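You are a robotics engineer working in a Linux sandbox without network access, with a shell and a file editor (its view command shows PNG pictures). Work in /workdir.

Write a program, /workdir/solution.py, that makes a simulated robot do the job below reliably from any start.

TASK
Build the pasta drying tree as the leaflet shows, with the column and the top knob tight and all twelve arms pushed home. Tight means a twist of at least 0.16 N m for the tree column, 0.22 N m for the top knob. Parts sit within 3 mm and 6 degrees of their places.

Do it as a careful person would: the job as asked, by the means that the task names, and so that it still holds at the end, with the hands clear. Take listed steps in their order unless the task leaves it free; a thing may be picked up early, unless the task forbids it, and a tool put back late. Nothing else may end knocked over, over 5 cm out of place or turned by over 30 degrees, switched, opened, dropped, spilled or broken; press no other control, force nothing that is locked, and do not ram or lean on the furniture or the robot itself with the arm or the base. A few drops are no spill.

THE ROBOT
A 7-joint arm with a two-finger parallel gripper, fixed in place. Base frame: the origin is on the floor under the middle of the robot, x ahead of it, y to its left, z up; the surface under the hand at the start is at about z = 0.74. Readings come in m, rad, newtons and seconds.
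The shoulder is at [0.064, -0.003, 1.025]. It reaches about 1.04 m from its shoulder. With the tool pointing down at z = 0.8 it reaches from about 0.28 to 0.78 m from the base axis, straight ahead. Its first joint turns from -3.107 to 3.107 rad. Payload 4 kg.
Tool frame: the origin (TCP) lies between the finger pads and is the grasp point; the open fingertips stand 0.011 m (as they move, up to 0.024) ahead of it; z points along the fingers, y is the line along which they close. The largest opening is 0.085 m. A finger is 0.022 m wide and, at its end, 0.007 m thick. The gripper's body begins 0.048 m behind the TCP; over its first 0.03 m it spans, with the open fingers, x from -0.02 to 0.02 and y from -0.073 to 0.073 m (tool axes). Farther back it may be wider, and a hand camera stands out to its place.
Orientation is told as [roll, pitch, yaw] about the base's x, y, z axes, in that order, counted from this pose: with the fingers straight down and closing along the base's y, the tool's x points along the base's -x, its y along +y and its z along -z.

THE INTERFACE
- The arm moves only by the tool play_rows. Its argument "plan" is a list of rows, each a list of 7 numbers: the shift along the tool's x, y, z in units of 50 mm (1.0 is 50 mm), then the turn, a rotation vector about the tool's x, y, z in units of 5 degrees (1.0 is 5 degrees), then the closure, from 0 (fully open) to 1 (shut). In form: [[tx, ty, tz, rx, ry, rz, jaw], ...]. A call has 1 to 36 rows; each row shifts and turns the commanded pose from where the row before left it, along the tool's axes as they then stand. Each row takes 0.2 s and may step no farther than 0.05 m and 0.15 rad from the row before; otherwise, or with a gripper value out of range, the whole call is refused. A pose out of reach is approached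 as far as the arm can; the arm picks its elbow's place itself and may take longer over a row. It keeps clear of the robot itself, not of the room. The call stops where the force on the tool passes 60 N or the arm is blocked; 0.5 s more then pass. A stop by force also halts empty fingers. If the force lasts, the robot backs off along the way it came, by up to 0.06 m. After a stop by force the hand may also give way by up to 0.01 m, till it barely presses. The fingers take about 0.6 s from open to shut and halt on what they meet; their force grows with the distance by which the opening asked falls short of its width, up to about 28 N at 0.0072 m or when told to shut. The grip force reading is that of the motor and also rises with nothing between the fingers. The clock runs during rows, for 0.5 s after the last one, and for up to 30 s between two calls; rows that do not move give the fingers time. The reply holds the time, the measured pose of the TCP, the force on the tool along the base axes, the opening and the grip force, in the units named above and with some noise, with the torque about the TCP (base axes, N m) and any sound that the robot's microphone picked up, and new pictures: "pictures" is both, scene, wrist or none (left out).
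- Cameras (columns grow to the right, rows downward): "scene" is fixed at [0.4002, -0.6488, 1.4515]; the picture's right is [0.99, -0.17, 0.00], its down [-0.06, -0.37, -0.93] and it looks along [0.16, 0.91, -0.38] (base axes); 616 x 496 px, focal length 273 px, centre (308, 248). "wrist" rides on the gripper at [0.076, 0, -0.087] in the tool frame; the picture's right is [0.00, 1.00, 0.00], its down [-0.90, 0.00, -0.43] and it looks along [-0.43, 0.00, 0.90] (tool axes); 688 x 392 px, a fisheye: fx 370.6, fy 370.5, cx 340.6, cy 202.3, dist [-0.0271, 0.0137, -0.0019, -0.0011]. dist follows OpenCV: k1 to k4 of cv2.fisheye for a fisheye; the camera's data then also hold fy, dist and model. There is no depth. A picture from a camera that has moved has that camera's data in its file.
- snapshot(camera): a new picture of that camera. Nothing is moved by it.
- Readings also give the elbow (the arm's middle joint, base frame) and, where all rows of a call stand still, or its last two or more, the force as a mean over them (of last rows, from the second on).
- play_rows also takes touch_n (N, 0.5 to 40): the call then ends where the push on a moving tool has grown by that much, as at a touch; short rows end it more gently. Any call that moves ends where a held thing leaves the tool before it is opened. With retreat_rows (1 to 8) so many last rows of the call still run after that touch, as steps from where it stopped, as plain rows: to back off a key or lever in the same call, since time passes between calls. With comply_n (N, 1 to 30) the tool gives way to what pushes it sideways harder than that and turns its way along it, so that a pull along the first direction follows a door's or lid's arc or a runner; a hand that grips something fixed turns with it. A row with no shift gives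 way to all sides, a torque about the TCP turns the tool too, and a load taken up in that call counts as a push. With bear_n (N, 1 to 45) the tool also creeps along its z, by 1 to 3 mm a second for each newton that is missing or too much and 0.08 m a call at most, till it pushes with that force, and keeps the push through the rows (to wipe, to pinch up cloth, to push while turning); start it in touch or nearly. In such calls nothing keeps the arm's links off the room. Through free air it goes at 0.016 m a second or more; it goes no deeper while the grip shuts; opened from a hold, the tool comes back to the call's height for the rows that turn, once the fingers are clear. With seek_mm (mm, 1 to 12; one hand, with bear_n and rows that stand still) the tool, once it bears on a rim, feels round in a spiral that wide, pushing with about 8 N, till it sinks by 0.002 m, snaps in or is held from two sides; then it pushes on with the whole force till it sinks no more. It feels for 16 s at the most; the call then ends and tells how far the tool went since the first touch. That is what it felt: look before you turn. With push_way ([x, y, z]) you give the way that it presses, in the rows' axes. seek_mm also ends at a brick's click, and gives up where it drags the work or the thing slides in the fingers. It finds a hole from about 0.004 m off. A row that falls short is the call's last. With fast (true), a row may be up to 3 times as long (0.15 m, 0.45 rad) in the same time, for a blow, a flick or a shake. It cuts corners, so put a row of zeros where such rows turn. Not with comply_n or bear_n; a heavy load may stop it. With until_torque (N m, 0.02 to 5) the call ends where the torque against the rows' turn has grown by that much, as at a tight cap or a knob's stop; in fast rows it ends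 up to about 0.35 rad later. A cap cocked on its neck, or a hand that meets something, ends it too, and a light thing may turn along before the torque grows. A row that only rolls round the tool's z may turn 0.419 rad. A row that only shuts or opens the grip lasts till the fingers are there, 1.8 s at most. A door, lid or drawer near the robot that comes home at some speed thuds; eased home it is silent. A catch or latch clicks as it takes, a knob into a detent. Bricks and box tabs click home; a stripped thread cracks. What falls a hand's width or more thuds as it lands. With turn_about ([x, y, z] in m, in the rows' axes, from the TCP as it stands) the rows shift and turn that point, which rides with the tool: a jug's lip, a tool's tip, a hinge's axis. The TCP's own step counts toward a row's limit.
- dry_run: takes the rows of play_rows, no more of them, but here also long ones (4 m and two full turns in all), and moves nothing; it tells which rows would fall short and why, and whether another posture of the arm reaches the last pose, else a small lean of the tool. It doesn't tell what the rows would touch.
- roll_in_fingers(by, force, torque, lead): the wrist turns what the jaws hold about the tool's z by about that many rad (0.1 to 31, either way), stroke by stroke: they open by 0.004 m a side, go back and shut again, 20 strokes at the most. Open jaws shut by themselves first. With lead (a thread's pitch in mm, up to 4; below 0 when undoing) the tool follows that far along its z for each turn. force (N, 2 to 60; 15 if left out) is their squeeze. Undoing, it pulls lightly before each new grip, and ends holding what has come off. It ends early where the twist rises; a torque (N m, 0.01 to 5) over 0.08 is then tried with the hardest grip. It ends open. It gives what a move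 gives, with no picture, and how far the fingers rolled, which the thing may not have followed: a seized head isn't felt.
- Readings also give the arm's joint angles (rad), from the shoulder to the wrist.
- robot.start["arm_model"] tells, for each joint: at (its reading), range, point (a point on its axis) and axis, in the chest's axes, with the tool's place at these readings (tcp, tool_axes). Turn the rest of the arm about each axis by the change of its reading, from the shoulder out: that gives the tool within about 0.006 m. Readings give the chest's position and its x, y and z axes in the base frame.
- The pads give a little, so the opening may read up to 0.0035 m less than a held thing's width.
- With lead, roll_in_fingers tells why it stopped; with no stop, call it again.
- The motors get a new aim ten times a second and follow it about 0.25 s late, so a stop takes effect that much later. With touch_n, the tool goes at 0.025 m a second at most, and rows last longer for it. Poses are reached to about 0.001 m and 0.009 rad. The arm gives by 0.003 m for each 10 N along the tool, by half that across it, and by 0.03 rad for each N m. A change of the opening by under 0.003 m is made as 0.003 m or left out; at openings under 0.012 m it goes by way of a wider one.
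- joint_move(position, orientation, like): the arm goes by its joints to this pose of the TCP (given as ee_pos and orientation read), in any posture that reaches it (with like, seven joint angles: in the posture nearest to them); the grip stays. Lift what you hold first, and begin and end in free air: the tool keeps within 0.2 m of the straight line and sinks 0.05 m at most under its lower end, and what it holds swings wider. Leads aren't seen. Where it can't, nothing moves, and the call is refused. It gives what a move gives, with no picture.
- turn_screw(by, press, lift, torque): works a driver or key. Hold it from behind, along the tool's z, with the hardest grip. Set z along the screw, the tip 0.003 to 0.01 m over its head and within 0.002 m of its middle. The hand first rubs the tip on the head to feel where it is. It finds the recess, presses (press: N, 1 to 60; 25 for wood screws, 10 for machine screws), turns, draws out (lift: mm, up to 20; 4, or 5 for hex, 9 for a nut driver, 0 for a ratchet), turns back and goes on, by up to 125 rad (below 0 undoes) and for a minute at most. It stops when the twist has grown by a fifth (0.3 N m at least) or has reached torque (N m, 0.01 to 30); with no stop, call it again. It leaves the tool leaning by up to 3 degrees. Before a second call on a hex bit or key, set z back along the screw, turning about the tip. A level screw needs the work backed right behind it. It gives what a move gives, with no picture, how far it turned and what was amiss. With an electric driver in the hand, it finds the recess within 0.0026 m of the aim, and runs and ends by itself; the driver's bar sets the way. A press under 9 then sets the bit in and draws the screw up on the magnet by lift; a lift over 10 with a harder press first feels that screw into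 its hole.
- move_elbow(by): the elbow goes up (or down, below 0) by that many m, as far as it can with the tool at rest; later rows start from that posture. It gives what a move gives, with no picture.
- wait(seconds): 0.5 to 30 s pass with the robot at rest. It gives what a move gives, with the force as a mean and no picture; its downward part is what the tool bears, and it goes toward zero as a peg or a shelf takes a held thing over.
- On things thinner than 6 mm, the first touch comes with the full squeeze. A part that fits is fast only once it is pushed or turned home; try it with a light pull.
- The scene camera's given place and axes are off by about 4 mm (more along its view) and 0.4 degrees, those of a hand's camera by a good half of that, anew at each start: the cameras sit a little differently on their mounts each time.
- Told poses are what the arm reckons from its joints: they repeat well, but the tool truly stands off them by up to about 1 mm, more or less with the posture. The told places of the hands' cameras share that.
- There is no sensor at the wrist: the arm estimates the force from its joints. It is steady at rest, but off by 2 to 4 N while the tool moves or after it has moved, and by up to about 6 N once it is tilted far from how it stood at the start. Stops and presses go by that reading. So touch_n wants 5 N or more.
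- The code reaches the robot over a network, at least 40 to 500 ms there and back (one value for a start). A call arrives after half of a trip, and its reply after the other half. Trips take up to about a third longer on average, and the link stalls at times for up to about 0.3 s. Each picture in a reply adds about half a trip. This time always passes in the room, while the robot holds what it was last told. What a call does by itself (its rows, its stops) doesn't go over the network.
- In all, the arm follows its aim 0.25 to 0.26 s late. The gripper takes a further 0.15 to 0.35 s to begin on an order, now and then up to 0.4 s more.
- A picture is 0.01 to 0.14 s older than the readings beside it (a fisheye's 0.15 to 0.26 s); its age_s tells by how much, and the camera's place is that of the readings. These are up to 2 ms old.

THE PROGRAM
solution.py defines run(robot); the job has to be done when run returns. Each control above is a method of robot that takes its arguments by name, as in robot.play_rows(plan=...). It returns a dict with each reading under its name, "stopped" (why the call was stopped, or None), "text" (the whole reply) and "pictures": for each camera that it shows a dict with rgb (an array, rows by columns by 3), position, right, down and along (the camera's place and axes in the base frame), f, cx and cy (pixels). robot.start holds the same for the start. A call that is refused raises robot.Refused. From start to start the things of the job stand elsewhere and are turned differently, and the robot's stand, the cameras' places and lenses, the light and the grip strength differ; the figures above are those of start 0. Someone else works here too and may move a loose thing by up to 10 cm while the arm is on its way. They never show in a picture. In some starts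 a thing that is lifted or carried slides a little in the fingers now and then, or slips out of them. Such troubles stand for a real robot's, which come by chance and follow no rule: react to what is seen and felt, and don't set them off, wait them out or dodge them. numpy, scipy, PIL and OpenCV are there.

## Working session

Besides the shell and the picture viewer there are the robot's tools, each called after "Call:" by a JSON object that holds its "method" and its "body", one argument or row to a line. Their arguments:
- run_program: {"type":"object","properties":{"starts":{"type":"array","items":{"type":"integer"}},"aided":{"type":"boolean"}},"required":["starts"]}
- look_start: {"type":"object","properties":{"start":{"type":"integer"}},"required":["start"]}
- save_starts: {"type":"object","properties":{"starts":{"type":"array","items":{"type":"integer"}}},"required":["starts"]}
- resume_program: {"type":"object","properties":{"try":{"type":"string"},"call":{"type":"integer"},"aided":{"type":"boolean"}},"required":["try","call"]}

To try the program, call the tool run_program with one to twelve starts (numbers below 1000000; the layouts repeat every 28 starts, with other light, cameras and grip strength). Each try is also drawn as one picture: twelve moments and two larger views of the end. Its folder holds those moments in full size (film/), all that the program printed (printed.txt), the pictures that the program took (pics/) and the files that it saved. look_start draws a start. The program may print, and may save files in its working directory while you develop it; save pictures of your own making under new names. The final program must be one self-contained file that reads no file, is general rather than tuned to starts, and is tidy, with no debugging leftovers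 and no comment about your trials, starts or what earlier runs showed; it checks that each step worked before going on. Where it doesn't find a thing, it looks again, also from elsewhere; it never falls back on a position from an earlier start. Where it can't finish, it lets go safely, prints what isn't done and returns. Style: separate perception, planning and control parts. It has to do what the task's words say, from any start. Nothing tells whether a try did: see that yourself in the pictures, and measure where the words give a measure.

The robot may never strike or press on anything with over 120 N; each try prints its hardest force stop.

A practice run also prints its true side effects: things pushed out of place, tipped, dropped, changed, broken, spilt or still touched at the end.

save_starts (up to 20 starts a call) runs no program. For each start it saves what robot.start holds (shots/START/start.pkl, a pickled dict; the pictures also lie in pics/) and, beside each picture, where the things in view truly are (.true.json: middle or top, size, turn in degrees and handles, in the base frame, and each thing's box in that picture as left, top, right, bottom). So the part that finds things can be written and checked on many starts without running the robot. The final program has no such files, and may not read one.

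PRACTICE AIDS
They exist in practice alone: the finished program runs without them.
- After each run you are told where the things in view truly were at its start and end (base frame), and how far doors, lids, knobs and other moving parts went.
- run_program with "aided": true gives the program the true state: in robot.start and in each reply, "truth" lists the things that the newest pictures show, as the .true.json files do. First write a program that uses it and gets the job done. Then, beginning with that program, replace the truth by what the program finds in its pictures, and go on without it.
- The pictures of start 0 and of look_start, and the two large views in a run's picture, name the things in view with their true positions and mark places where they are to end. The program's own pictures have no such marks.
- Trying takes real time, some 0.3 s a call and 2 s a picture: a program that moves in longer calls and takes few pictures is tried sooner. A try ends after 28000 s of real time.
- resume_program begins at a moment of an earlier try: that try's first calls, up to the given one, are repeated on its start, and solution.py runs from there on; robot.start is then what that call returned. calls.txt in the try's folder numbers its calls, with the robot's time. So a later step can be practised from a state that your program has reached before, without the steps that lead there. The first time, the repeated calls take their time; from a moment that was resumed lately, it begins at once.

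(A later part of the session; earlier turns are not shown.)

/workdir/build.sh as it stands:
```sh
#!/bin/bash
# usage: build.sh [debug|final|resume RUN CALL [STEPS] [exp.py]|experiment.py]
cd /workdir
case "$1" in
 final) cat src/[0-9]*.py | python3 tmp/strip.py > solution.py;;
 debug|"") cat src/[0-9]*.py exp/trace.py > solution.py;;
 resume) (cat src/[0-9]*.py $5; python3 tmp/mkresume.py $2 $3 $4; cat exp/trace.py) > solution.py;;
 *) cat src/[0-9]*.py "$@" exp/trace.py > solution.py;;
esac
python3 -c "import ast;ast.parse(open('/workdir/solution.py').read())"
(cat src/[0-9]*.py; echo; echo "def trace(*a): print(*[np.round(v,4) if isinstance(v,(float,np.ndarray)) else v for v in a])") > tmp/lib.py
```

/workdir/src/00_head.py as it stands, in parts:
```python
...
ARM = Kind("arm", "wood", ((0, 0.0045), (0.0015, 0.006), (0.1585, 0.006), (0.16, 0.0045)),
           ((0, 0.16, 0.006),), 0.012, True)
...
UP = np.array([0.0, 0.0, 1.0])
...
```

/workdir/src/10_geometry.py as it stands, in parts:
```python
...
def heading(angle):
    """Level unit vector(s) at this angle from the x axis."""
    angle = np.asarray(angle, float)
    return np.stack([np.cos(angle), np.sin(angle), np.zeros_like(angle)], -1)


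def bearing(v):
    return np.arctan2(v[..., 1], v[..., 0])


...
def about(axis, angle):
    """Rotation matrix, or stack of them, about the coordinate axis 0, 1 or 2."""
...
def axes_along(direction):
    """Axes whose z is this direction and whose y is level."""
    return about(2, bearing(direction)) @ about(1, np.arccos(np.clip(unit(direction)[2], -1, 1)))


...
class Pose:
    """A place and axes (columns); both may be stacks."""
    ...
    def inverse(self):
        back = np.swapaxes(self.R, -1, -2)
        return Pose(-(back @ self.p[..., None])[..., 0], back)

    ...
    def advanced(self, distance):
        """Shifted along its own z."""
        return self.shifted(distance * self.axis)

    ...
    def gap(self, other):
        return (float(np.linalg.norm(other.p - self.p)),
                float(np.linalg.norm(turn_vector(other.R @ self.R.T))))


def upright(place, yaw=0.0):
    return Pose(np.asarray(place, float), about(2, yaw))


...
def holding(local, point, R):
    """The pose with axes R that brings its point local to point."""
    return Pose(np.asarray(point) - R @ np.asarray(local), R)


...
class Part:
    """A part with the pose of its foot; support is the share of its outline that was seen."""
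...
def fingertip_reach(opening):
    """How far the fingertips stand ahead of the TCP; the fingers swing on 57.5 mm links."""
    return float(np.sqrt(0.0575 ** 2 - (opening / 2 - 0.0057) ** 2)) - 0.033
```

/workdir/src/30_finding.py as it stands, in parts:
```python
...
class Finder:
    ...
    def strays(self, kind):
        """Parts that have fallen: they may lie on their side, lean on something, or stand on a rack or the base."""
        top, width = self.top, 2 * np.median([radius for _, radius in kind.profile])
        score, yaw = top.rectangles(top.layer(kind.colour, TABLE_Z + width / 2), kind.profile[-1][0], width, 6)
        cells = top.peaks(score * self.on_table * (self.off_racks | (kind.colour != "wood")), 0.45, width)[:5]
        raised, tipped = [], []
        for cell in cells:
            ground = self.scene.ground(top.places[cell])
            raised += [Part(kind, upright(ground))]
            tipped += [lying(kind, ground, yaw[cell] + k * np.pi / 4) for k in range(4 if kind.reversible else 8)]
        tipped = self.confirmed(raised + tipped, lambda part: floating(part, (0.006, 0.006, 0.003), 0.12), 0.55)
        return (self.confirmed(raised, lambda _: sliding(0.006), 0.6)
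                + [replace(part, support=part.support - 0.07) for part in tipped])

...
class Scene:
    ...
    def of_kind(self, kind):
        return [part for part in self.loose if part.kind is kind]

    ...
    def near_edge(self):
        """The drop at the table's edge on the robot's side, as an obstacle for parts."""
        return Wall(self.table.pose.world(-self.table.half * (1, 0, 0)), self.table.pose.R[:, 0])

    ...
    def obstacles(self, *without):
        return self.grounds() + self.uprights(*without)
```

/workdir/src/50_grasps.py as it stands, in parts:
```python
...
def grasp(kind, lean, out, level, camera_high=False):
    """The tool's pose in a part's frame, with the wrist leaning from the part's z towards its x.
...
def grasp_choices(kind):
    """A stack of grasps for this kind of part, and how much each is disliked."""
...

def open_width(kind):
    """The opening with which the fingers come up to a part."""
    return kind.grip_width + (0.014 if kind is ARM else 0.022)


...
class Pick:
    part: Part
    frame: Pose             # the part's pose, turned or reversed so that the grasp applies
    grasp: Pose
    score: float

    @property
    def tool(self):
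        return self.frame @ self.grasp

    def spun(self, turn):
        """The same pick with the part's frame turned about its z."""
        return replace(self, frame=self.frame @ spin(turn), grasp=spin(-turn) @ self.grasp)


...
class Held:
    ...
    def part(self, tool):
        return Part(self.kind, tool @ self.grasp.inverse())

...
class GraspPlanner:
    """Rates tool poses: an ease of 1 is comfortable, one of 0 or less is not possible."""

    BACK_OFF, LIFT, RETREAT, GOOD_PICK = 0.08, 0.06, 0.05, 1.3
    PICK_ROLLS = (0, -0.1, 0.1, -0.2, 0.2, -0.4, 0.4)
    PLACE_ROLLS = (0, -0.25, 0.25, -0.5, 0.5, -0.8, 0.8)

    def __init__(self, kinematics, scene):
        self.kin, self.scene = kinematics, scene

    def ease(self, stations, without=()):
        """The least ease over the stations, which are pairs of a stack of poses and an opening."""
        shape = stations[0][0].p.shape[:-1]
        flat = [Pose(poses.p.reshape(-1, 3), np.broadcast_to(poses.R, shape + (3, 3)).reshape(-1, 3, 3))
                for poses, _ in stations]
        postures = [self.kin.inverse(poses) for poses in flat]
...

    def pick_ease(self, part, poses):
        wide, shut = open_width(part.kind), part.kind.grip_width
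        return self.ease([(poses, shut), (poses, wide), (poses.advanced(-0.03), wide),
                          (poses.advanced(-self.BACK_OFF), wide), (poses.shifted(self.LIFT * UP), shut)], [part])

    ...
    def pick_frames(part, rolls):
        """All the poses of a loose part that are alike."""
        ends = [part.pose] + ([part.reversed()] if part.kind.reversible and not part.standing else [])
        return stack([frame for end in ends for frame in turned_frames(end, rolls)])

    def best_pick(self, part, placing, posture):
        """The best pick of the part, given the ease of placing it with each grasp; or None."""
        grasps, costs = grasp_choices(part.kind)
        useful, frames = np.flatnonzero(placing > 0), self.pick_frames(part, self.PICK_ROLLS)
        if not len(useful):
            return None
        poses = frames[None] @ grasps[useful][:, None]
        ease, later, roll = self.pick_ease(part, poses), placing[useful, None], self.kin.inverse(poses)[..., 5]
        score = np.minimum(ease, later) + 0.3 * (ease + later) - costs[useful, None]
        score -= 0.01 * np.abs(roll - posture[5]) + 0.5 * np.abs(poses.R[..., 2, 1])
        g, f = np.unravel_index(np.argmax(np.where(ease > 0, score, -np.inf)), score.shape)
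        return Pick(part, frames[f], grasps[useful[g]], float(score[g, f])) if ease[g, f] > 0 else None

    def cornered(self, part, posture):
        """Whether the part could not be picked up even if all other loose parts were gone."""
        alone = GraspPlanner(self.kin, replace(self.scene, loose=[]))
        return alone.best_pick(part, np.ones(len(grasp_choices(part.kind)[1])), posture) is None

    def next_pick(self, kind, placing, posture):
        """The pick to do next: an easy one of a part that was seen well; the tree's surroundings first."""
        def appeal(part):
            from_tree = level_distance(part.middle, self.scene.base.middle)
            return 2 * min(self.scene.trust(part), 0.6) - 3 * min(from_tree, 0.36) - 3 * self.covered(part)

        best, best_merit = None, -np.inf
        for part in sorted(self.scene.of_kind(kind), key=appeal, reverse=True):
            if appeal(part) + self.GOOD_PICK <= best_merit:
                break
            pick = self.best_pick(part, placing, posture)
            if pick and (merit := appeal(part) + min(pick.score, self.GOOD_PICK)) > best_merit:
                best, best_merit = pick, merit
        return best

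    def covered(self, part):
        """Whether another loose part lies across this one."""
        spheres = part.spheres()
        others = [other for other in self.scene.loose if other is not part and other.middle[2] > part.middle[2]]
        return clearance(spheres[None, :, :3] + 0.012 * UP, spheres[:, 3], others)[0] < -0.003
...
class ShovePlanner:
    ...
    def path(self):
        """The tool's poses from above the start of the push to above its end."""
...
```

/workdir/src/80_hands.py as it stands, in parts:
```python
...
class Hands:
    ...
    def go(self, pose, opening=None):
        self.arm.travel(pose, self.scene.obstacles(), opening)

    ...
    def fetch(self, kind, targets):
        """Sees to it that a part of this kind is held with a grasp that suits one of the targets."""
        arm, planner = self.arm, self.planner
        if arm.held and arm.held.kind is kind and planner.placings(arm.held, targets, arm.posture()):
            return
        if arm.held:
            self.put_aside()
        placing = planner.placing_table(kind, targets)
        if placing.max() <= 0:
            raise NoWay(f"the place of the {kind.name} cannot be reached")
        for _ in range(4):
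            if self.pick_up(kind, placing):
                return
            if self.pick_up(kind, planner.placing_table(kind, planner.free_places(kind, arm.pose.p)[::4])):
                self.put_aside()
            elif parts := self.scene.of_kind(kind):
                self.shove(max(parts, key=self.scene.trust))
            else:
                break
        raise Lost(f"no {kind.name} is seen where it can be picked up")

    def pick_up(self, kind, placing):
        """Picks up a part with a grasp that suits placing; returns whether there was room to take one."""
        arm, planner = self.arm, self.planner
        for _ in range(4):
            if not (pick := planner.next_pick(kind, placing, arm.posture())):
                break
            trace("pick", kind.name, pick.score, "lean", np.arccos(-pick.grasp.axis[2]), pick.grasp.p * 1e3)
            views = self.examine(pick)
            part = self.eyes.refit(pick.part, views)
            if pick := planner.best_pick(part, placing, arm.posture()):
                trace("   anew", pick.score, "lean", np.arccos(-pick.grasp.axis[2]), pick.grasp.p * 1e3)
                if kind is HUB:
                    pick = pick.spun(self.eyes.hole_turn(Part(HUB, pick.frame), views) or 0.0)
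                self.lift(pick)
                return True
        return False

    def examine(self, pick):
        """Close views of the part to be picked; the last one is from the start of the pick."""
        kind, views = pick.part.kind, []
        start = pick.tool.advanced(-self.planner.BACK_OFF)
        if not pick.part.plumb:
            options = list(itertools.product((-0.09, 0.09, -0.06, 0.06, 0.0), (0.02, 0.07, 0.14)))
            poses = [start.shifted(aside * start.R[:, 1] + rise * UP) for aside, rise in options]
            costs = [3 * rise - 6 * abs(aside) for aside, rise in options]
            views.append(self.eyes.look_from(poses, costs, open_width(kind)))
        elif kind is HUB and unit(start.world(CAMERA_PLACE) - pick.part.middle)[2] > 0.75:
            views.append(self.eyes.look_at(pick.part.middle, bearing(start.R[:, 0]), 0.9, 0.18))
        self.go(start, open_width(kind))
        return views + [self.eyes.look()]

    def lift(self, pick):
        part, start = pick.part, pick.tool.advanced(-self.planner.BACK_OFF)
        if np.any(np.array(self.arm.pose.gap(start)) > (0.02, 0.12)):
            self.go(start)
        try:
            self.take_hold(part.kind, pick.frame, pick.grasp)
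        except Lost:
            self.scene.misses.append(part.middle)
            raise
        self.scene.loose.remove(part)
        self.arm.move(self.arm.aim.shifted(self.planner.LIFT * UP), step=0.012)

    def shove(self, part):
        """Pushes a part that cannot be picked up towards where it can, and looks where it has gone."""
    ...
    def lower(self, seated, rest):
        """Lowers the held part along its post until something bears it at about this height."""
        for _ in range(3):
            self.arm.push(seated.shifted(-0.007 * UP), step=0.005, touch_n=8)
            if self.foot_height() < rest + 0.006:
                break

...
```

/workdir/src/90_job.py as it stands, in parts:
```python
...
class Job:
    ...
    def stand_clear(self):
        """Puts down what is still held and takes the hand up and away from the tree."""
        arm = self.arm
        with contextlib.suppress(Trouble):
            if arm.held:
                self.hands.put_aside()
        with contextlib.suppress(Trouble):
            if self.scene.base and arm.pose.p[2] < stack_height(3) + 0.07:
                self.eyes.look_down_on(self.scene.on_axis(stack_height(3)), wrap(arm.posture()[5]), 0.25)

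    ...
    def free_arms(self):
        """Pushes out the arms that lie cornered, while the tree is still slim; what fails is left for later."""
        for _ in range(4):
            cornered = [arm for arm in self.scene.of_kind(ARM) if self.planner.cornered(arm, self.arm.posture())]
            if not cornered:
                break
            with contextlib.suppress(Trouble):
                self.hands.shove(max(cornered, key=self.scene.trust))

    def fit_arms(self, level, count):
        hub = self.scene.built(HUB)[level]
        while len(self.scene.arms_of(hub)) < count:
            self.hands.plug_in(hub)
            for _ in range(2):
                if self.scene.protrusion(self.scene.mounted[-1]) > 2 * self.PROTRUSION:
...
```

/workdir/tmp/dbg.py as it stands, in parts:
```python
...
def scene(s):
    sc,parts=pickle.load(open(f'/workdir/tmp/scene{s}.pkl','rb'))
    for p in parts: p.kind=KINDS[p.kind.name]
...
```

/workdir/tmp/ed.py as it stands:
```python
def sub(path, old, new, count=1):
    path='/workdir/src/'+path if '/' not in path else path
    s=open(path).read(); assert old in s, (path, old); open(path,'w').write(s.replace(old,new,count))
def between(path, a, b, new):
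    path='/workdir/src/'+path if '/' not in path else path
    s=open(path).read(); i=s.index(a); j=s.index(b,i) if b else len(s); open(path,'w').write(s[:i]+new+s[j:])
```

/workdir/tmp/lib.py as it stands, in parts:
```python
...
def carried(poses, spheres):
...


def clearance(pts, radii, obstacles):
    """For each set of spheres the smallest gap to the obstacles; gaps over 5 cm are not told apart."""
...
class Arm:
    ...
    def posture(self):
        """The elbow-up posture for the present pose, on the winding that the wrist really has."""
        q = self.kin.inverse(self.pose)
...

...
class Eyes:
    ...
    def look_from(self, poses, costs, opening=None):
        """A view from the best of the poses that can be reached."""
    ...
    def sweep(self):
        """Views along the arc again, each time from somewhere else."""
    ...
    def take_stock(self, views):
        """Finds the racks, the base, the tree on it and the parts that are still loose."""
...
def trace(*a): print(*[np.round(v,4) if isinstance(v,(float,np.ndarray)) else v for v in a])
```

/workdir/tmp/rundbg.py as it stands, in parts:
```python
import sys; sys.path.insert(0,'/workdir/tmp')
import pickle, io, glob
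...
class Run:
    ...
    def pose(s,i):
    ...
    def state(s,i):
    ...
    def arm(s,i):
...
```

```bash
cd /workdir; cat > tmp/e4.py <<'E'
import sys; sys.path.insert(0,'/workdir/tmp')
from ed import *
f='src/50_grasps.py'
sub(f,'''def open_width(kind):
    """The opening with which the fingers come up to a part."""
    return kind.grip_width + (0.014 if kind is ARM else 0.022)
''','''def open_width(kind, swivel=0.0):
    """The opening with which the fingers come up to a part, which may lie askew between them."""
    return kind.grip_width + (0.014 if kind is ARM else 0.022) + 0.03 * abs(swivel)


def swivelled(tools, angle):
    """The tool poses turned about the vertical through the shut fingertips."""
    turn, tip = about(2, angle), fingertip_reach(ARM.grip_width) * tools.axis
    return Pose(tools.p + tip - tip @ turn.T, turn @ tools.R)
''')
sub(f,'''    frame: Pose             # the part's pose, turned or reversed so that the grasp applies
    grasp: Pose
    score: float
''','''    frame: Pose             # the part's pose once it is held, turned or reversed so that the grasp applies
    grasp: Pose
    opening: float
    score: float
''')
sub(f,'''    PLACE_ROLLS = (0, -0.25, 0.25, -0.5, 0.5, -0.8, 0.8)
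''','''    PLACE_ROLLS = (0, -0.25, 0.25, -0.5, 0.5, -0.8, 0.8)
    SWIVELS = (-0.3, 0.3, -0.6, 0.6)
''')
sub(f,'''    def pick_ease(self, part, poses):
        wide, shut = open_width(part.kind), part.kind.grip_width
''','''    def pick_ease(self, part, poses, swivel=0.0):
        wide, shut = open_width(part.kind, swivel), part.kind.grip_width
''')
between(f,'    def best_pick(self, part, placing, posture):','    def cornered(self','''    def best_pick(self, part, placing, posture):
        """The best pick of the part, given the ease of placing it with each grasp; or None.

        An arm that cannot be taken as it lies is taken askew, so that the closing fingers swivel it.
        """
        if placing.max() <= 0:
            return None
        pick = self.swivelling_pick(part, placing, posture, 0.0)
        if pick or part.kind is not ARM:
            return pick
        picks = [self.swivelling_pick(part, placing, posture, swivel) for swivel in self.SWIVELS]
        return max(filter(None, picks), key=lambda pick: pick.score, default=None)

    def swivelling_pick(self, part, placing, posture, swivel):
        useful = np.flatnonzero(placing > 0)
        grasps, costs = (values[useful, None] for values in grasp_choices(part.kind))
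        straight = self.pick_frames(part, self.PICK_ROLLS)[None] @ grasps
        poses = swivelled(straight, swivel)
        ease, later, roll = self.pick_ease(part, poses, swivel), placing[useful, None], self.kin.inverse(poses)[..., 5]
        for angle in (swivel / 2, swivel) if swivel else ():
            ease[~self.has_room(part, swivelled(straight, angle) @ grasps.inverse())] = -1
        score = np.minimum(ease, later) + 0.3 * (ease + later) - costs - 1.5 * abs(swivel)
        score -= 0.01 * np.abs(roll - posture[5]) + 0.5 * np.abs(poses.R[..., 2, 1])
        best = np.unravel_index(np.argmax(np.where(ease > 0, score, -np.inf)), score.shape)
        if ease[best] <= 0:
            return None
        hold = grasps[best[0], 0]
        return Pick(part, poses[best] @ hold.inverse(), hold, open_width(part.kind, swivel), float(score[best]))

    def has_room(self, part, frames):
        """Whether the loose part would lie free in these poses."""
        spheres = Part(part.kind, upright(np.zeros(3))).spheres()
        pts = carried(frames, spheres).reshape(-1, len(spheres), 3) + 0.002 * UP
        room = clearance(pts, spheres[:, 3], self.scene.obstacles(part) + [self.scene.near_edge()])
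        return room.reshape(frames.p.shape[:-1]) > 0

''')
f='src/80_hands.py'
sub(f,'''self.eyes.look_from(poses, costs, open_width(kind)))''','''self.eyes.look_from(poses, costs, pick.opening))''')
sub(f,'''        self.go(start, open_width(kind))
        return views''','''        self.go(start, pick.opening)
        return views''')
sub(f,'''        if np.any(np.array(self.arm.pose.gap(start)) > (0.02, 0.12)):
            self.go(start)
''','''        if np.any(np.array([*self.arm.pose.gap(start), abs(self.arm.opening - pick.opening)]) > (0.02, 0.12, 0.005)):
            self.go(start, pick.opening)
''')
sub(f,'''trace("   anew", pick.score,''','''trace("   anew", pick.score, pick.opening * 1e3,''')
f='src/30_finding.py'
sub(f,'''[replace(part, support=part.support - 0.07) for part in tipped])''','''[replace(part, support=part.support - (0.2 if part.standing else 0.07)) for part in tipped])''')
f='src/90_job.py'
sub(f,'''            with contextlib.suppress(Trouble):
                self.hands.shove(max(cornered, key=self.scene.trust))
''','''            try:
                self.hands.shove(max(cornered, key=self.scene.trust))
            except Trouble as trouble:
                print(f"Trouble while making room at an arm: {trouble}.")
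                trace("TROUBLE", trouble)
                self.eyes.take_stock(self.eyes.sweep())
''')
sub(f,'''        for _ in range(4):
            cornered''','''        for _ in range(3):
            cornered''')
E
python3 tmp/e4.py && ./build.sh && cat > tmp/t_j.py <<'E'
import sys,time; sys.path.insert(0,'/workdir/tmp')
from rundbg import *
r=Run('043_start3'); st=r.state(33); sc=st['scene']; pl=GraspPlanner(st['kin'],sc)
sc.loose=sc.of_kind(ARM)
for a in sc.loose:
    t0=time.time(); p=pl.best_pick(a,np.ones(len(grasp_choices(ARM)[1])),np.zeros(6))
    print(a.middle, None if p is None else (round(p.score,2),p.opening,p.grasp.p,p.tool.axis,np.degrees(bearing(p.frame.axis)).round(), p.frame.advanced(0.08).p), '%.2f'%(time.time()-t0))
# reach map for tangential dowels
sc.loose=[]; sc.racks=[]; sc.leaflet=None
for rng in (0.74,0.78,0.82,0.86,0.9,0.94):
    out=[]
    for yaw in (0,30,60,75,90):
        a=Part(ARM,holding(0.08*UP,(0.06+rng,-0.05,0.746),axes_along(heading(np.radians(yaw)))))
        p=pl.best_pick(a,np.ones(len(grasp_choices(ARM)[1])),np.zeros(6))
        out.append('  -  ' if p is None else '%.0f/%.1f'%(p.opening*1e3,p.score))
    print(rng,out)
E
python3 tmp/t_j.py
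```

```text
[0.5215 0.0094 0.746 ] (1.54, 0.026000000000000002, array([0.0217, 0.    , 0.0849]), array([-0.1121,  0.164 , -0.9801]), np.float64(-56.0), array([0.5215, 0.0094, 0.746 ])) 0.16
[0.1995 0.4038 0.746 ] (1.55, 0.026000000000000002, array([0.0217, 0.    , 0.0849]), array([-0.1425, -0.1385, -0.9801]), np.float64(44.0), array([0.1995, 0.4038, 0.746 ])) 0.12
[ 0.8844 -0.0089  0.746 ] (0.77, 0.035, array([0.0223, 0.    , 0.1057]), array([ 0.3539,  0.2684, -0.8959]), np.float64(-131.0), array([ 0.8882, -0.0113,  0.746 ])) 0.25
[0.1707 0.7105 0.7484] (1.49, 0.026000000000000002, array([0.0217, 0.    , 0.0849]), array([-0.1706,  0.1094, -0.9793]), np.float64(-4.0), array([0.1707, 0.7105, 0.7484])) 0.08
[0.6835 0.0179 0.746 ] (1.54, 0.026000000000000002, array([0.0217, 0.    , 0.0849]), array([-0.1546,  0.1248, -0.9801]), np.float64(-39.0), array([0.6835, 0.0179, 0.746 ])) 0.09
[0.7361 0.2104 0.7628] (1.44, 0.026000000000000002, array([0.0177, 0.    , 0.1022]), array([ 0.1164,  0.2263, -0.9671]), np.float64(-117.0), array([0.7361, 0.2104, 0.7628])) 0.13
[0.2668 0.6185 0.762 ] (1.57, 0.026000000000000002, array([0.0172, 0.    , 0.0849]), array([ 0.1388,  0.1422, -0.9801]), np.float64(-134.0), array([0.2668, 0.6185, 0.762 ])) 0.14
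[0.7714 0.145  0.762 ] (1.58, 0.026000000000000002, array([0.0172, 0.    , 0.0849]), array([ 0.111 ,  0.1648, -0.9801]), np.float64(-124.0), array([0.7714, 0.145 , 0.762 ])) 0.12
[0.236  0.6488 0.762 ] (1.58, 0.026000000000000002, array([0.0172, 0.    , 0.0849]), array([ 0.1385,  0.1424, -0.9801]), np.float64(-134.0), array([0.236 , 0.6488, 0.762 ])) 0.13
[0.3895 0.4985 0.762 ] (1.6, 0.026000000000000002, array([0.0172, 0.    , 0.0849]), array([-0.1389, -0.142 , -0.9801]), np.float64(46.0), array([0.3895, 0.4985, 0.762 ])) 0.14
[0.3291 0.5575 0.762 ] (1.6, 0.026000000000000002, array([0.0172, 0.    , 0.0849]), array([-0.1393, -0.1417, -0.9801]), np.float64(45.0), array([0.3291, 0.5575, 0.762 ])) 0.14
[0.8428 0.0981 0.762 ] (1.48, 0.026000000000000002, array([0.0172, 0.    , 0.0849]), array([ 0.272 ,  0.0582, -0.9605]), np.float64(-124.0), array([0.8428, 0.0981, 0.762 ])) 0.07
0.74 ['26/0.9', '26/1.5', '26/1.5', '26/1.1', '26/1.0']
0.78 ['26/1.0', '26/1.4', '26/1.2', '35/0.8', '35/0.8']
0.82 ['26/1.2', '26/1.3', '26/0.8', '44/0.4', '44/0.4']
0.86 ['26/1.2', '26/1.2', '35/0.7', '44/0.3', '  -  ']
0.9 ['26/1.0', '26/1.0', '44/0.1', '  -  ', '  -  ']
0.94 ['26/0.3', '26/0.5', '  -  ', '  -  ', '  -  ']
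```

Call:
{"method": "run_program", "body": {
  "starts": [31,33],
  "aided": true
}}

```text
start 31: the program ran to its end; ended at 1405 s after 513 calls; force stops 0; side effects: none; picture: runs/044_start31/film.png
truly, at the start (base frame, m): marble base middle [0.424, 0.325, 0.759], turned -38.0 degrees; arm hub middle [0.162, 0.475, 0.754], turned -94.0 degrees; tree spacer middle [0.403, 0.138, 0.75], turned -64.0 degrees; drying arm middle [0.235, 0.648, 0.762], turned 46.0 degrees; drying arm middle [0.266, 0.618, 0.762], turned 46.0 degrees; drying arm middle [0.17, 0.711, 0.746], turned -3.0 degrees; drying arm middle [0.328, 0.557, 0.762], turned 46.0 degrees; arm hub middle [0.095, 0.604, 0.754], turned 33.0 degrees; tree spacer middle [0.604, -0.071, 0.75], turned -112.0 degrees; drying arm middle [0.199, 0.404, 0.746], turned -136.0 degrees; drying arm middle [0.389, 0.498, 0.762], turned 46.0 degrees; drying arm middle [0.521, 0.009, 0.746], turned 124.0 degrees; drying arm middle [0.735, 0.209, 0.762], turned -117.0 degrees; arm hub middle [0.546, 0.241, 0.754], turned -125.0 degrees; tree spacer middle [0.628, 0.289, 0.75], turned -159.0 degrees; drying arm middle [0.77, 0.145, 0.762], turned 56.0 degrees
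truly, at the end (base frame, m): marble base middle [0.423, 0.325, 0.759], turned -38.0 degrees; arm hub middle [0.424, 0.325, 0.946], turned 55.0 degrees; drying arm middle [0.334, 0.33, 0.989], turned -3.0 degrees; drying arm middle [0.352, 0.378, 0.941], turned -37.0 degrees; drying arm middle [0.512, 0.32, 0.99], turned 177.0 degrees; drying arm middle [0.383, 0.405, 0.894], turned 117.0 degrees; arm hub middle [0.423, 0.324, 0.994], turned -4.0 degrees; tree spacer middle [0.423, 0.325, 1.018], turned -59.0 degrees; drying arm middle [0.461, 0.244, 0.894], turned 114.0 degrees; drying arm middle [0.505, 0.364, 0.893], turned 25.0 degrees; drying arm middle [0.344, 0.286, 0.895], turned 26.0 degrees; drying arm middle [0.374, 0.251, 0.943], turned -124.0 degrees; arm hub middle [0.424, 0.325, 0.898], turned -155.0 degrees; drying arm middle [0.474, 0.399, 0.941], turned -124.0 degrees; drying arm middle [0.498, 0.275, 0.943], turned -34.0 degrees; drying arm middle [0.42, 0.235, 0.989], turned 88.0 degrees
The tree is built.

start 33: the program ran to its end; ended at 1881 s after 724 calls; force stops 0; side effects: none; picture: runs/044_start33/film.png
truly, at the start (base frame, m): marble base middle [0.447, 0.065, 0.759], turned 3.0 degrees; arm hub middle [0.352, 0.606, 0.754], turned 86.0 degrees; tree spacer middle [0.633, 0.003, 0.75], turned -98.0 degrees; drying arm middle [0.654, 0.354, 0.759], turned 0.0 degrees; drying arm middle [0.413, 0.483, 0.746], turned -2.0 degrees; drying arm middle [0.577, 0.396, 0.762], turned 3.0 degrees; drying arm middle [0.585, 0.537, 0.746], turned -176.0 degrees; arm hub middle [0.407, 0.384, 0.754], turned 86.0 degrees; tree spacer middle [0.363, -0.276, 0.75], turned -80.0 degrees; drying arm middle [0.719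, 0.197, 0.746], turned 95.0 degrees; drying arm middle [0.494, 0.262, 0.746], turned 82.0 degrees; drying arm middle [0.394, -0.065, 0.746], turned 165.0 degrees; drying arm middle [0.538, -0.21, 0.752], turned -83.0 degrees; arm hub middle [0.426, 0.255, 0.754], turned -115.0 degrees; tree spacer middle [0.616, -0.078, 0.75], turned 5.0 degrees; drying arm middle [0.693, -0.074, 0.746], turned -106.0 degrees
truly, at the end (base frame, m): marble base middle [0.447, 0.065, 0.759], turned 3.0 degrees; arm hub middle [0.448, 0.065, 0.994], turned 54.0 degrees; drying arm middle [0.395, -0.011, 0.988], turned 56.0 degrees; drying arm middle [0.531, 0.098, 0.943], turned 21.0 degrees; drying arm middle [0.5, 0.138, 0.991], turned -125.0 degrees; drying arm middle [0.366, 0.028, 0.941], turned -155.0 degrees; arm hub middle [0.447, 0.065, 0.946], turned -156.0 degrees; tree spacer middle [0.447, 0.065, 1.018], turned -11.0 degrees; drying arm middle [0.486, -0.016, 0.941], turned 117.0 degrees; drying arm middle [0.456, 0.154, 0.894], turned 85.0 degrees; drying arm middle [0.536, 0.054, 0.894], turned 172.0 degrees; drying arm middle [0.52, 0.013, 0.989], turned 144.0 degrees; arm hub middle [0.447, 0.065, 0.898], turned -6.0 degrees; drying arm middle [0.358, 0.076, 0.893], turned 172.0 degrees; drying arm middle [0.441, -0.024, 0.894], turned -93.0 degrees; drying arm middle [0.373, 0.115, 0.991], turned -33.0 degrees
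Trouble while fitting arm 2 of the top hub: the fingers closed to 0 mm and not on the arm.
Trouble while fitting arm 4 of the top hub: the arm is no longer where it was seen.
The tree is built.
```

View /workdir/runs/044_start31/film.png

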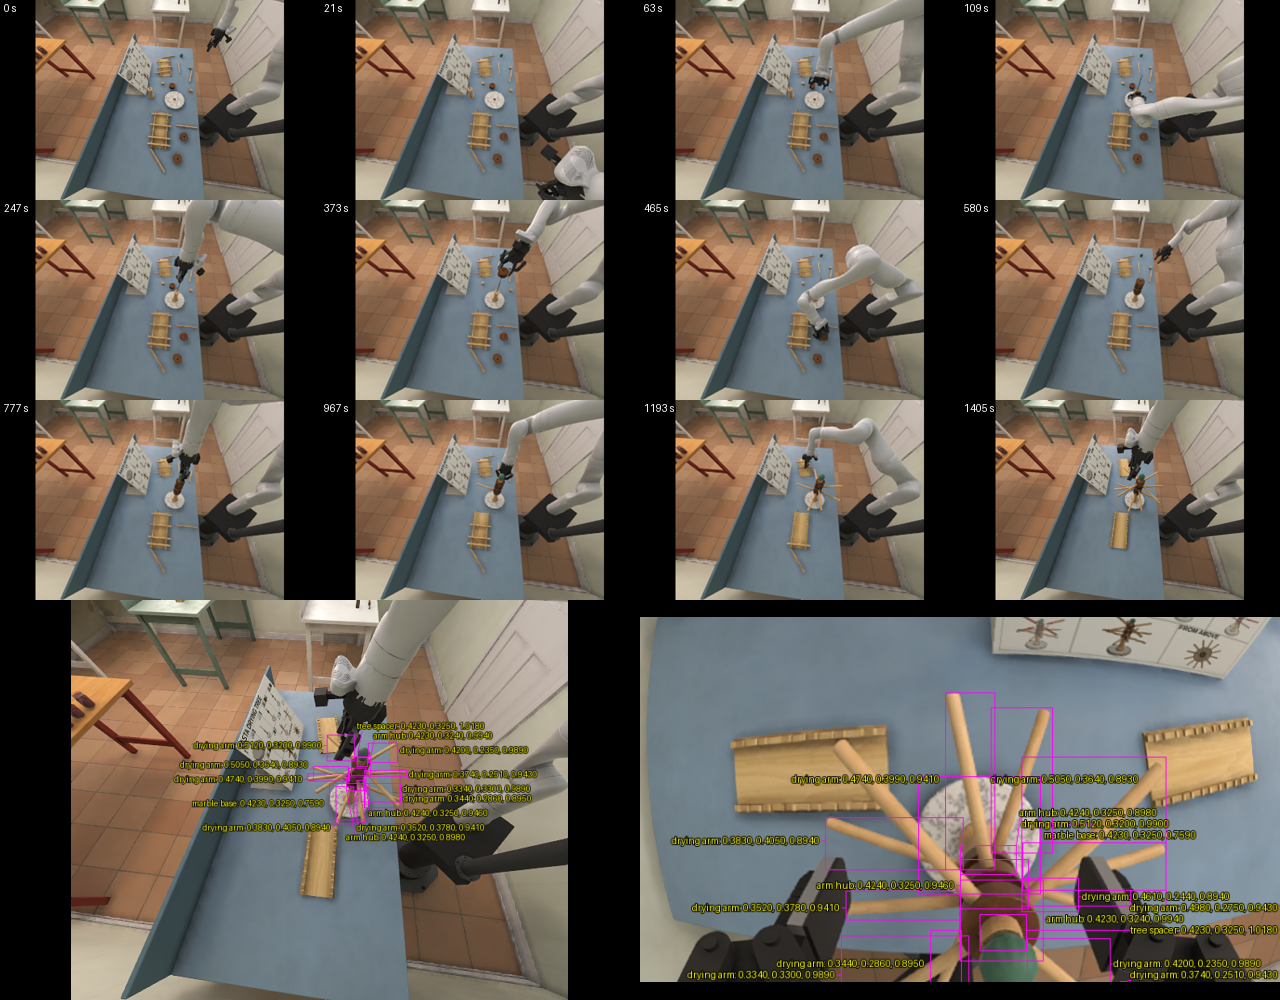

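```bash
cd /workdir; cut -c1-170 runs/044_start31/trace.txt | grep -v "press\|sighted" | head -330
```

```text
[0 0s c0] STEP looking over the table
[17 30s c0] stock c0.96 h1.00 h1.00 h0.99 s0.95 s0.92 s0.91 k1.00 a0.99 a0.98 a0.98 a0.98 a0.96 a0.87 a0.83 a0.81 a0.73 a0.71 a0.70 a0.66
[28 66s c15] stock c0.96 h1.00 h1.00 h0.83 s0.93 s0.90 s0.87 k1.00 a1.00 a0.99 a0.99 a0.98 a0.97 a0.89 a0.86 a0.84 a0.81 a0.71 a0.69 a0.66
[28 66s c15] STEP setting the column on its stud
[28 66s c15] pick column 1.54 lean 0.85 [ 8.8  0.  70.7]
[30 92s c35] refit column 0.96 [-0.5719 -1.0262  0.    ] [0.5864 0.4589 0.88  ]
[30 92s c35]    anew 1.55 52.00 lean 0.85 [ 8.8  0.  70.7]
[36 103s c36] held column 0.58 0.89 foot [-0.5 -0.4 -2. ] tip 0.21 29.90
[38 106s c36] peck [0. 0. 0.] -0.24 [-0.2  2.2 -0.8]
[41 109s c36] peck [ 1.3 -1.3  0. ] 1.55 [ 1.5  2.6 -0.5]
[44 113s c36] peck [-1.3  1.3  0. ] -7.11 [1.2 1.6 0.3]
[44 113s c36] rest 1.39 [1.2 1.6 0.3]
[48 118s c36] STEP screwing the column tight
[52 177s c36] rolled 12.01 False [0.424  0.3253 1.0365]
[54 247s c36] rolled 11.01 False [0.4238 0.3251 1.0338]
[56 316s c36]    ! roll_in_fingers stopped: it turns too hard, or the strokes slip, at about 0.09 N m
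[56 316s c36] rolled 6.41 True [0.4241 0.325  1.0337]
[63 330s c36] tighten 0.28 stopped in row 8: the torque grew by the amount asked; the commanded pose is now the measured one [0.0, 0.12, -0.12] [ 0.1  1.1 -1.6]
[67 336s c36] tighten 0.07 stopped in row 3: the torque grew by the amount asked; the commanded pose is now the measured one [-0.14, -0.01, -0.17] [ 0.3  2.4 -0.1]
[73 345s c37] tree [-0.2898 -0.2924  0.    ] [0.4239 0.3244 0.74  ]
[73 345s c37] STEP fitting the bottom hub
[73 345s c37] pick hub 1.09 lean 0.95 [13.   0.  24.6]
[78 361s c42] refit hub 0.83 [-0.0476 -0.1007  0.    ] [0.5464 0.2403 0.754 ]
[78 361s c42]    anew 1.12 78.00 lean 0.95 [13.   0.  24.6]
[78 361s c42]    yaw 24.90 0.26 54.90
[84 373s c43] held hub 0.85 0.88 foot [-0.2 -0.2 -0.2] tip 0.34 55.90
[88 385s c43] tree [-0.1921  0.2486  0.    ] [0.4237 0.3247 0.74  ]
[92 396s c44] peck [0. 0. 0.] -15.03 [-1.4  3.1 -0.5]
[93 403s c44] rest 0.27 [ 0.7  1.1 -0.8]
[97 408s c44]    yaw 0.34 0.16 30.34
[97 408s c44] STEP fitting the bottom spacer
[97 408s c44] pick spacer 1.32 lean 0.80 [10.7  0.  28.5]
[101 418s c44] refit spacer 0.93 [0.5353 0.5497 0.    ] [0.4036 0.1378 0.75  ]
[101 418s c44]    anew 1.34 50.00 lean 0.80 [10.7  0.  28.5]
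[108 432s c45] held spacer 0.85 0.86 foot [-0.3 -0.5 -0.2] tip -0.07 27.10
[110 435s c45] peck [0. 0. 0.] -15.31 [1.2 0.6 0.3]
[111 441s c45] rest -1.09 [0.7 0.1 0.2]
[115 446s c45] STEP fitting the middle hub
[115 446s c45] pick hub 1.28 lean 0.80 [ 7.9  0.  25.8]
[123 460s c46] refit hub 1.00 [0.0529 0.0566 0.    ] [0.1623 0.4751 0.754 ]
[123 460s c46]    anew 1.30 78.00 lean 0.80 [ 7.9  0.  25.8]
[123 460s c46]    yaw -4.69 0.32 85.31
[130 478s c46] held hub 0.51 1.00 foot [-0.7  0.8 -0.5] tip -0.06 56.40
[134 488s c46] tree [-0.2077  0.2624  0.    ] [0.4241 0.325  0.74  ]
[134 488s c46]    yaw 0.12 0.44 30.12
[137 498s c47] peck [ 0. -0.  0.] -14.69 [ 0.2  2.  -0.2]
[139 504s c47] rest -0.19 [0.1 1.  0.5]
[143 509s c47]    yaw -28.04 0.00 31.96
[143 509s c47] STEP fitting the middle spacer
[143 509s c47] pick spacer 1.51 lean 0.65 [ 9.   0.  29.7]
[146 519s c48] refit spacer 0.87 [-0.0341  0.0701  0.    ] [0.6277 0.2884 0.75  ]
[146 519s c48]    anew 1.52 50.00 lean 0.65 [ 9.   0.  29.7]
[152 531s c49] held spacer 0.64 1.00 foot [-0.6  0.3 -0.4] tip 0.01 27.10
[154 535s c49] peck [ 0. -0.  0.] -15.33 [0.1 1.8 0.6]
[155 539s c49] rest 0.77 [-0.3  0.7  0.4]
[159 544s c49] STEP fitting the top hub
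[159 544s c49] pick hub 1.52 lean 0.65 [ 6.7  0.  26.6]
[161 551s c49] refit hub 1.00 [-0.1351 -0.0711  0.    ] [0.0948 0.604  0.754 ]
[161 551s c49]    anew 1.52 78.00 lean 0.65 [ 6.7  0.  26.6]
[161 551s c49]    yaw -11.66 0.43 33.34
[167 564s c50] held hub 0.51 0.49 foot [-0.2  0.2 -0.2] tip -0.11 57.30
[169 568s c50] peck [ 0. -0.  0.] -14.71 [0.8 0.3 1.3]
[170 571s c50] rest 0.26 [-0.3  1.5  0.9]
[174 576s c50]    yaw 2.97 0.49 2.97
[174 576s c50] STEP fitting the top spacer
[174 576s c50] pick spacer 1.52 lean 0.65 [ 9.   0.  29.7]
[176 580s c50] refit spacer 0.90 [-0.2103  0.0854  0.    ] [ 0.6044 -0.0713  0.75  ]
[176 580s c50]    anew 1.52 50.00 lean 0.65 [ 9.   0.  29.7]
[182 593s c51] held spacer 0.45 1.00 foot [-0.8  0.7 -0.6] tip -0.10 27.60
[184 596s c51] peck [ 0. -0.  0.] -14.52 [-0.5  2.1 -0.5]
[185 598s c51] rest 0.78 [ 0.  -0.3  0.8]
[189 603s c51] STEP staggering the hubs
[193 612s c51] tree [ 0.4062 -0.4885  0.    ] [0.4236 0.3248 0.74  ]
[193 612s c51]    yaw 0.12 0.37 30.25
[193 612s c51]    yaw 0.86 0.41 60.86
[193 612s c51]    yaw -1.13 0.43 1.85
[193 612s c51] STEP setting the knob on the rod
[193 612s c51] pick knob 1.46 lean 0.25 [ 3.8  0.  32.8]
[195 619s c52] refit knob 1.00 [0.1989 0.7542 0.    ] [ 0.8014 -0.1325  0.7595]
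[195 619s c52]    anew 1.47 56.00 lean 0.25 [ 3.8  0.  32.8]
[201 632s c52] held knob 0.60 0.90 foot [-1.3  1.  -0.1] tip -0.12 34.00
[205 639s c52] tree [0.234  0.4237 0.    ] [0.4238 0.3252 0.74  ]
[205 639s c52]    yaw 0.26 0.39 30.51
[205 639s c52]    yaw 0.31 0.42 61.17
[205 639s c52]    yaw -28.04 0.00 63.81
[208 644s c53] peck [ 0. -0.  0.] -8.30 [-1.8  0.8  0.1]
[208 644s c53] rest 0.20 [-1.8  0.8  0.1]
[212 649s c53] STEP screwing the knob tight
[216 715s c53] rolled 12.01 False [0.4242 0.3251 1.067 ]
[217 777s c53] rolled 12.01 False [0.4246 0.3251 1.0656]
[218 829s c53] rolled 12.01 False [0.424  0.3253 1.063 ]
[219 855s c53]    ! roll_in_fingers stopped: the twist at the wrist rose to the torque asked for
[219 855s c53] rolled 1.66 True [0.424  0.3247 1.063 ]
[226 869s c53] tighten 0.57 stopped in row 15: the torque grew by the amount asked; the commanded pose is now the measured one [-0.06, -0.13, -0.12] [0.  0.1 1.1]
[230 874s c53] tighten 0.01 stopped in row 2: the torque grew by the amount asked; the commanded pose is now the measured one [-0.14, 0.03, -0.07] [0.5 0.7 1.6]
[234 879s c53] tighten 0.02 stopped in row 3: the torque grew by the amount asked; the commanded pose is now the measured one [0.09, 0.16, -0.22] [ 0.3 -0.3  0.8]
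[240 895s c53] tree [-0.0715  0.0216  0.    ] [0.4237 0.3246 0.74  ]
[240 895s c53]    yaw -5.13 0.39 25.37
[240 895s c53]    yaw -6.17 0.42 55.00
[240 895s c53]    yaw -6.03 0.49 85.81
[240 895s c53] STEP making room at the arms
[240 895s c53] STEP fitting arm 1 of the bottom hub
[240 895s c53] pick arm 1.59 lean 1.37 [17.2  0.  84.9]
[244 904s c57] refit arm 0.74 [-0.2969 -0.8657  0.    ] [0.3887 0.4976 0.762 ]
[244 904s c57]    anew 1.60 26.00 lean 1.37 [17.2  0.  84.9]
[252 919s c58] held arm 0.96 1.00 foot [ 0.2  0.3 -0.5] tip -0.23 11.50
[252 919s c58]    hole 0.47 0.78 -0.50 0.80
[254 923s c58] probe [0. 0. 0.]
[261 932s c58]    hanging 0.61 0.51 3.58 0.06
[261 932s c58] STEP fitting arm 2 of the bottom hub
[261 932s c58] pick arm 1.55 lean 1.37 [21.7  0.  84.9]
[265 940s c60] refit arm 1.00 [-0.1636 -0.6089  0.    ] [0.199  0.4038 0.746 ]
[265 940s c60]    anew 1.55 26.00 lean 1.37 [21.7  0.  84.9]
[271 953s c61] held arm 0.57 0.99 foot [-0.1  0.1 -2. ] tip -0.74 12.00
[271 953s c61]    hole 0.51 0.94 1.50 1.20
[273 957s c61] probe [0. 0. 0.]
[276 961s c61] probe [ 0.   0.  -1.8]
[286 976s c61]    hanging 0.63 -0.86 3.42 0.29
[286 976s c61] STEP fitting arm 3 of the bottom hub
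[286 976s c61] pick arm 1.59 lean 1.37 [17.2  0.  84.9]
[290 986s c63] refit arm 0.74 [-1.9  0.1  0. ] [0.3267 0.5579 0.762 ]
[290 986s c63]    anew 1.60 26.00 lean 1.37 [17.2  0.  84.9]
[296 996s c63] held arm 0.98 1.00 foot [ 0.2  0.1 -0.5] tip -0.12 11.50
[296 996s c63]    hole 0.54 0.94 -3.00 1.20
[298 1000s c64] probe [0. 0. 0.]
[305 1010s c64]    hanging 0.62 11.88 3.46 -0.16
[313 1021s c64]    hanging 0.72 -0.76 3.39 0.69
[313 1021s c64] STEP fitting arm 4 of the bottom hub
[313 1021s c64] pick arm 1.53 lean 1.37 [21.7  0.  84.9]
[317 1033s c66] refit arm 1.00 [-0.151   0.0303  0.    ] [0.5213 0.0087 0.746 ]
[317 1033s c66]    anew 1.55 26.00 lean 1.37 [21.7  0.  84.9]
[323 1049s c67] held arm 0.54 0.96 foot [-1.1 -0.1 -1. ] tip -0.47 12.00
[323 1049s c67]    hole 0.51 0.94 0.50 2.00
[325 1053s c67] probe [0. 0. 0.]
[328 1057s c67] probe [ 0.  -0.  -1.8]
[338 1072s c67]    hanging 0.74 -0.86 3.44 0.47
[338 1072s c67] STEP fitting arm 1 of the middle hub
[338 1072s c67] pick arm 1.60 lean 1.37 [17.2  0.  84.9]
[343 1081s c68] refit arm 0.81 [-1.029   0.4272  0.    ] [0.2654 0.6192 0.762 ]
[343 1081s c68]    anew 1.60 26.00 lean 1.37 [17.2  0.  84.9]
[349 1092s c68] held arm 0.87 0.96 foot [-0.9 -0.4 -0.4] tip -0.33 11.50
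[349 1092s c68]    hole 0.53 0.94 2.00 1.60
[351 1096s c69] probe [0. 0. 0.]
[358 1105s c69]    hanging 0.74 -0.97 3.49 -0.01
[358 1105s c69] STEP fitting arm 2 of the middle hub
[358 1105s c69] pick arm 1.43 lean 1.27 [ 17.7   0.  102.2]
[364 1120s c70] refit arm 0.81 [-1.0633  1.1235  0.1909] [0.7356 0.211  0.762 ]
[364 1120s c70]    anew 1.46 26.00 lean 1.27 [ 17.7   0.  102.2]
[370 1133s c71] held arm 0.56 0.85 foot [ 1.3  0.1 -1.1] tip -0.38 12.00
[370 1133s c71]    hole 0.52 0.94 2.00 1.60
[372 1137s c71] probe [0. 0. 0.]
[379 1147s c71]    hanging 0.66 -1.17 3.40 0.36
[379 1147s c71] STEP fitting arm 3 of the middle hub
[379 1147s c71] pick arm 1.53 lean 1.37 [21.7  0.  84.9]
[383 1155s c72] refit arm 1.00 [-1.5  0.2  0. ] [0.6819 0.0175 0.746 ]
[383 1155s c72]    anew 1.55 26.00 lean 1.37 [21.7  0.  84.9]
[389 1166s c73] held arm 0.32 0.95 foot [-0.7  0.8 -1.5] tip -0.66 12.00
[389 1166s c73]    hole 0.55 0.94 0.00 0.80
[391 1169s c73] probe [0. 0. 0.]
[398 1179s c73]    hanging 0.68 -0.39 3.47 -0.17
[398 1179s c73] STEP fitting arm 4 of the middle hub
[398 1179s c73] pick arm 1.54 lean 1.37 [17.2  0.  84.9]
[402 1188s c74] refit arm 0.74 [-2.4 -1.1  1.4] [0.7702 0.1447 0.762 ]
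[402 1188s c74]    anew 1.55 26.00 lean 1.37 [17.2  0.  84.9]
[408 1201s c75] held arm 0.76 0.95 foot [-0.7  0.4 -0.4] tip -0.26 11.50
[408 1201s c75]    hole 0.48 0.79 -2.50 1.20
[410 1206s c75] probe [0. 0. 0.]
[417 1215s c75]    hanging 0.94 -0.18 3.49 -0.54
[417 1215s c75] STEP fitting arm 1 of the top hub
[417 1215s c75] pick arm 1.57 lean 1.37 [17.2  0.  84.9]
[422 1228s c76] refit arm 0.78 [-0.5477  0.0825  0.    ] [0.2349 0.6492 0.762 ]
[422 1228s c76]    anew 1.60 26.00 lean 1.37 [17.2  0.  84.9]
[428 1238s c77] held arm 0.94 0.94 foot [-0.1 -0.1 -0.5] tip -0.24 11.50
[428 1238s c77]    hole 0.58 0.94 4.50 0.40
[430 1242s c77] probe [0. 0. 0.]
[437 1252s c77]    hanging 0.78 0.15 3.56 0.02
[437 1252s c77] STEP fitting arm 2 of the top hub
[437 1252s c77] pick arm 1.46 lean 1.37 [17.2  0.  84.9]
[443 1270s c79] refit arm 0.74 [-2.3 -1.4  1.7] [0.8413 0.0971 0.762 ]
[443 1270s c79]    anew 1.50 26.00 lean 1.37 [17.2  0.  84.9]
[449 1281s c80] held arm 0.95 0.95 foot [-0.1  0.1 -0.6] tip -0.30 12.00
[449 1281s c80]    hole 0.56 0.95 -1.50 0.80
[451 1285s c80] probe [0. 0. 0.]
[458 1294s c80]    hanging 0.79 0.17 3.55 0.65
[458 1294s c80] STEP fitting arm 3 of the top hub
[458 1294s c80] pick arm 1.02 lean 1.12 [22.3  0.  90.7]
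[464 1310s c81] refit arm 0.98 [-0.3092 -0.5189  0.    ] [0.1696 0.7115 0.746 ]
[464 1310s c81]    anew 1.06 26.00 lean 1.12 [22.3  0.  90.7]
[470 1325s c81] held arm 0.89 0.90 foot [-0.5  0.7  0.1] tip -0.00 12.00
[470 1325s c81]    hole 0.50 0.79 -1.00 1.60
[472 1330s c82] probe [0. 0. 0.]
[482 1346s c82]    hanging 0.70 -0.05 3.21 1.71
[482 1346s c82] STEP fitting arm 4 of the top hub
[482 1346s c82] pick arm 0.53 lean 1.12 [ 22.3   0.  105.7]
[486 1355s c82] refit arm 0.99 [-1.7 -0.1  0. ] [ 0.8839 -0.0098  0.746 ]
[486 1355s c82]    anew 0.55 35.00 lean 1.12 [ 22.3   0.  105.7]
[493 1372s c84] held arm 0.41 0.89 foot [ 0.6 -2.5 -0.3] tip 0.18 11.50
[493 1372s c84]    hole 0.50 0.76 2.50 2.00
[495 1378s c84] probe [0. 0. 0.]
[505 1392s c84]    hanging 0.80 -1.31 3.09 -2.08
[505 1392s c84] STEP checking that all arms are home
[513 1405s c84]    hanging 0.83 -0.59 3.71 -3.98
[513 1405s c84]    hanging 0.90 0.69 3.79 -3.36
[513 1405s c84]    hanging 0.67 -0.11 3.80 -1.43
[513 1405s c84]    hanging 0.83 -1.27 2.55 -2.65
[513 1405s c84]    hanging 0.73 -1.08 3.51 -5.29
[513 1405s c84]    hanging 0.90 -0.94 2.20 -1.83
[513 1405s c84]    hanging 0.81 0.92 2.50 -1.72
[513 1405s c84]    hanging 0.88 0.82 3.87 -1.72
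[513 1405s c84]    hanging 0.92 0.07 3.74 1.02
[513 1405s c84]    hanging 0.86 -0.32 2.89 -0.42
[513 1405s c84]    hanging 0.70 -0.55 2.68 -1.43
[513 1405s c84]    hanging 0.91 -0.13 4.00 -0.08
```

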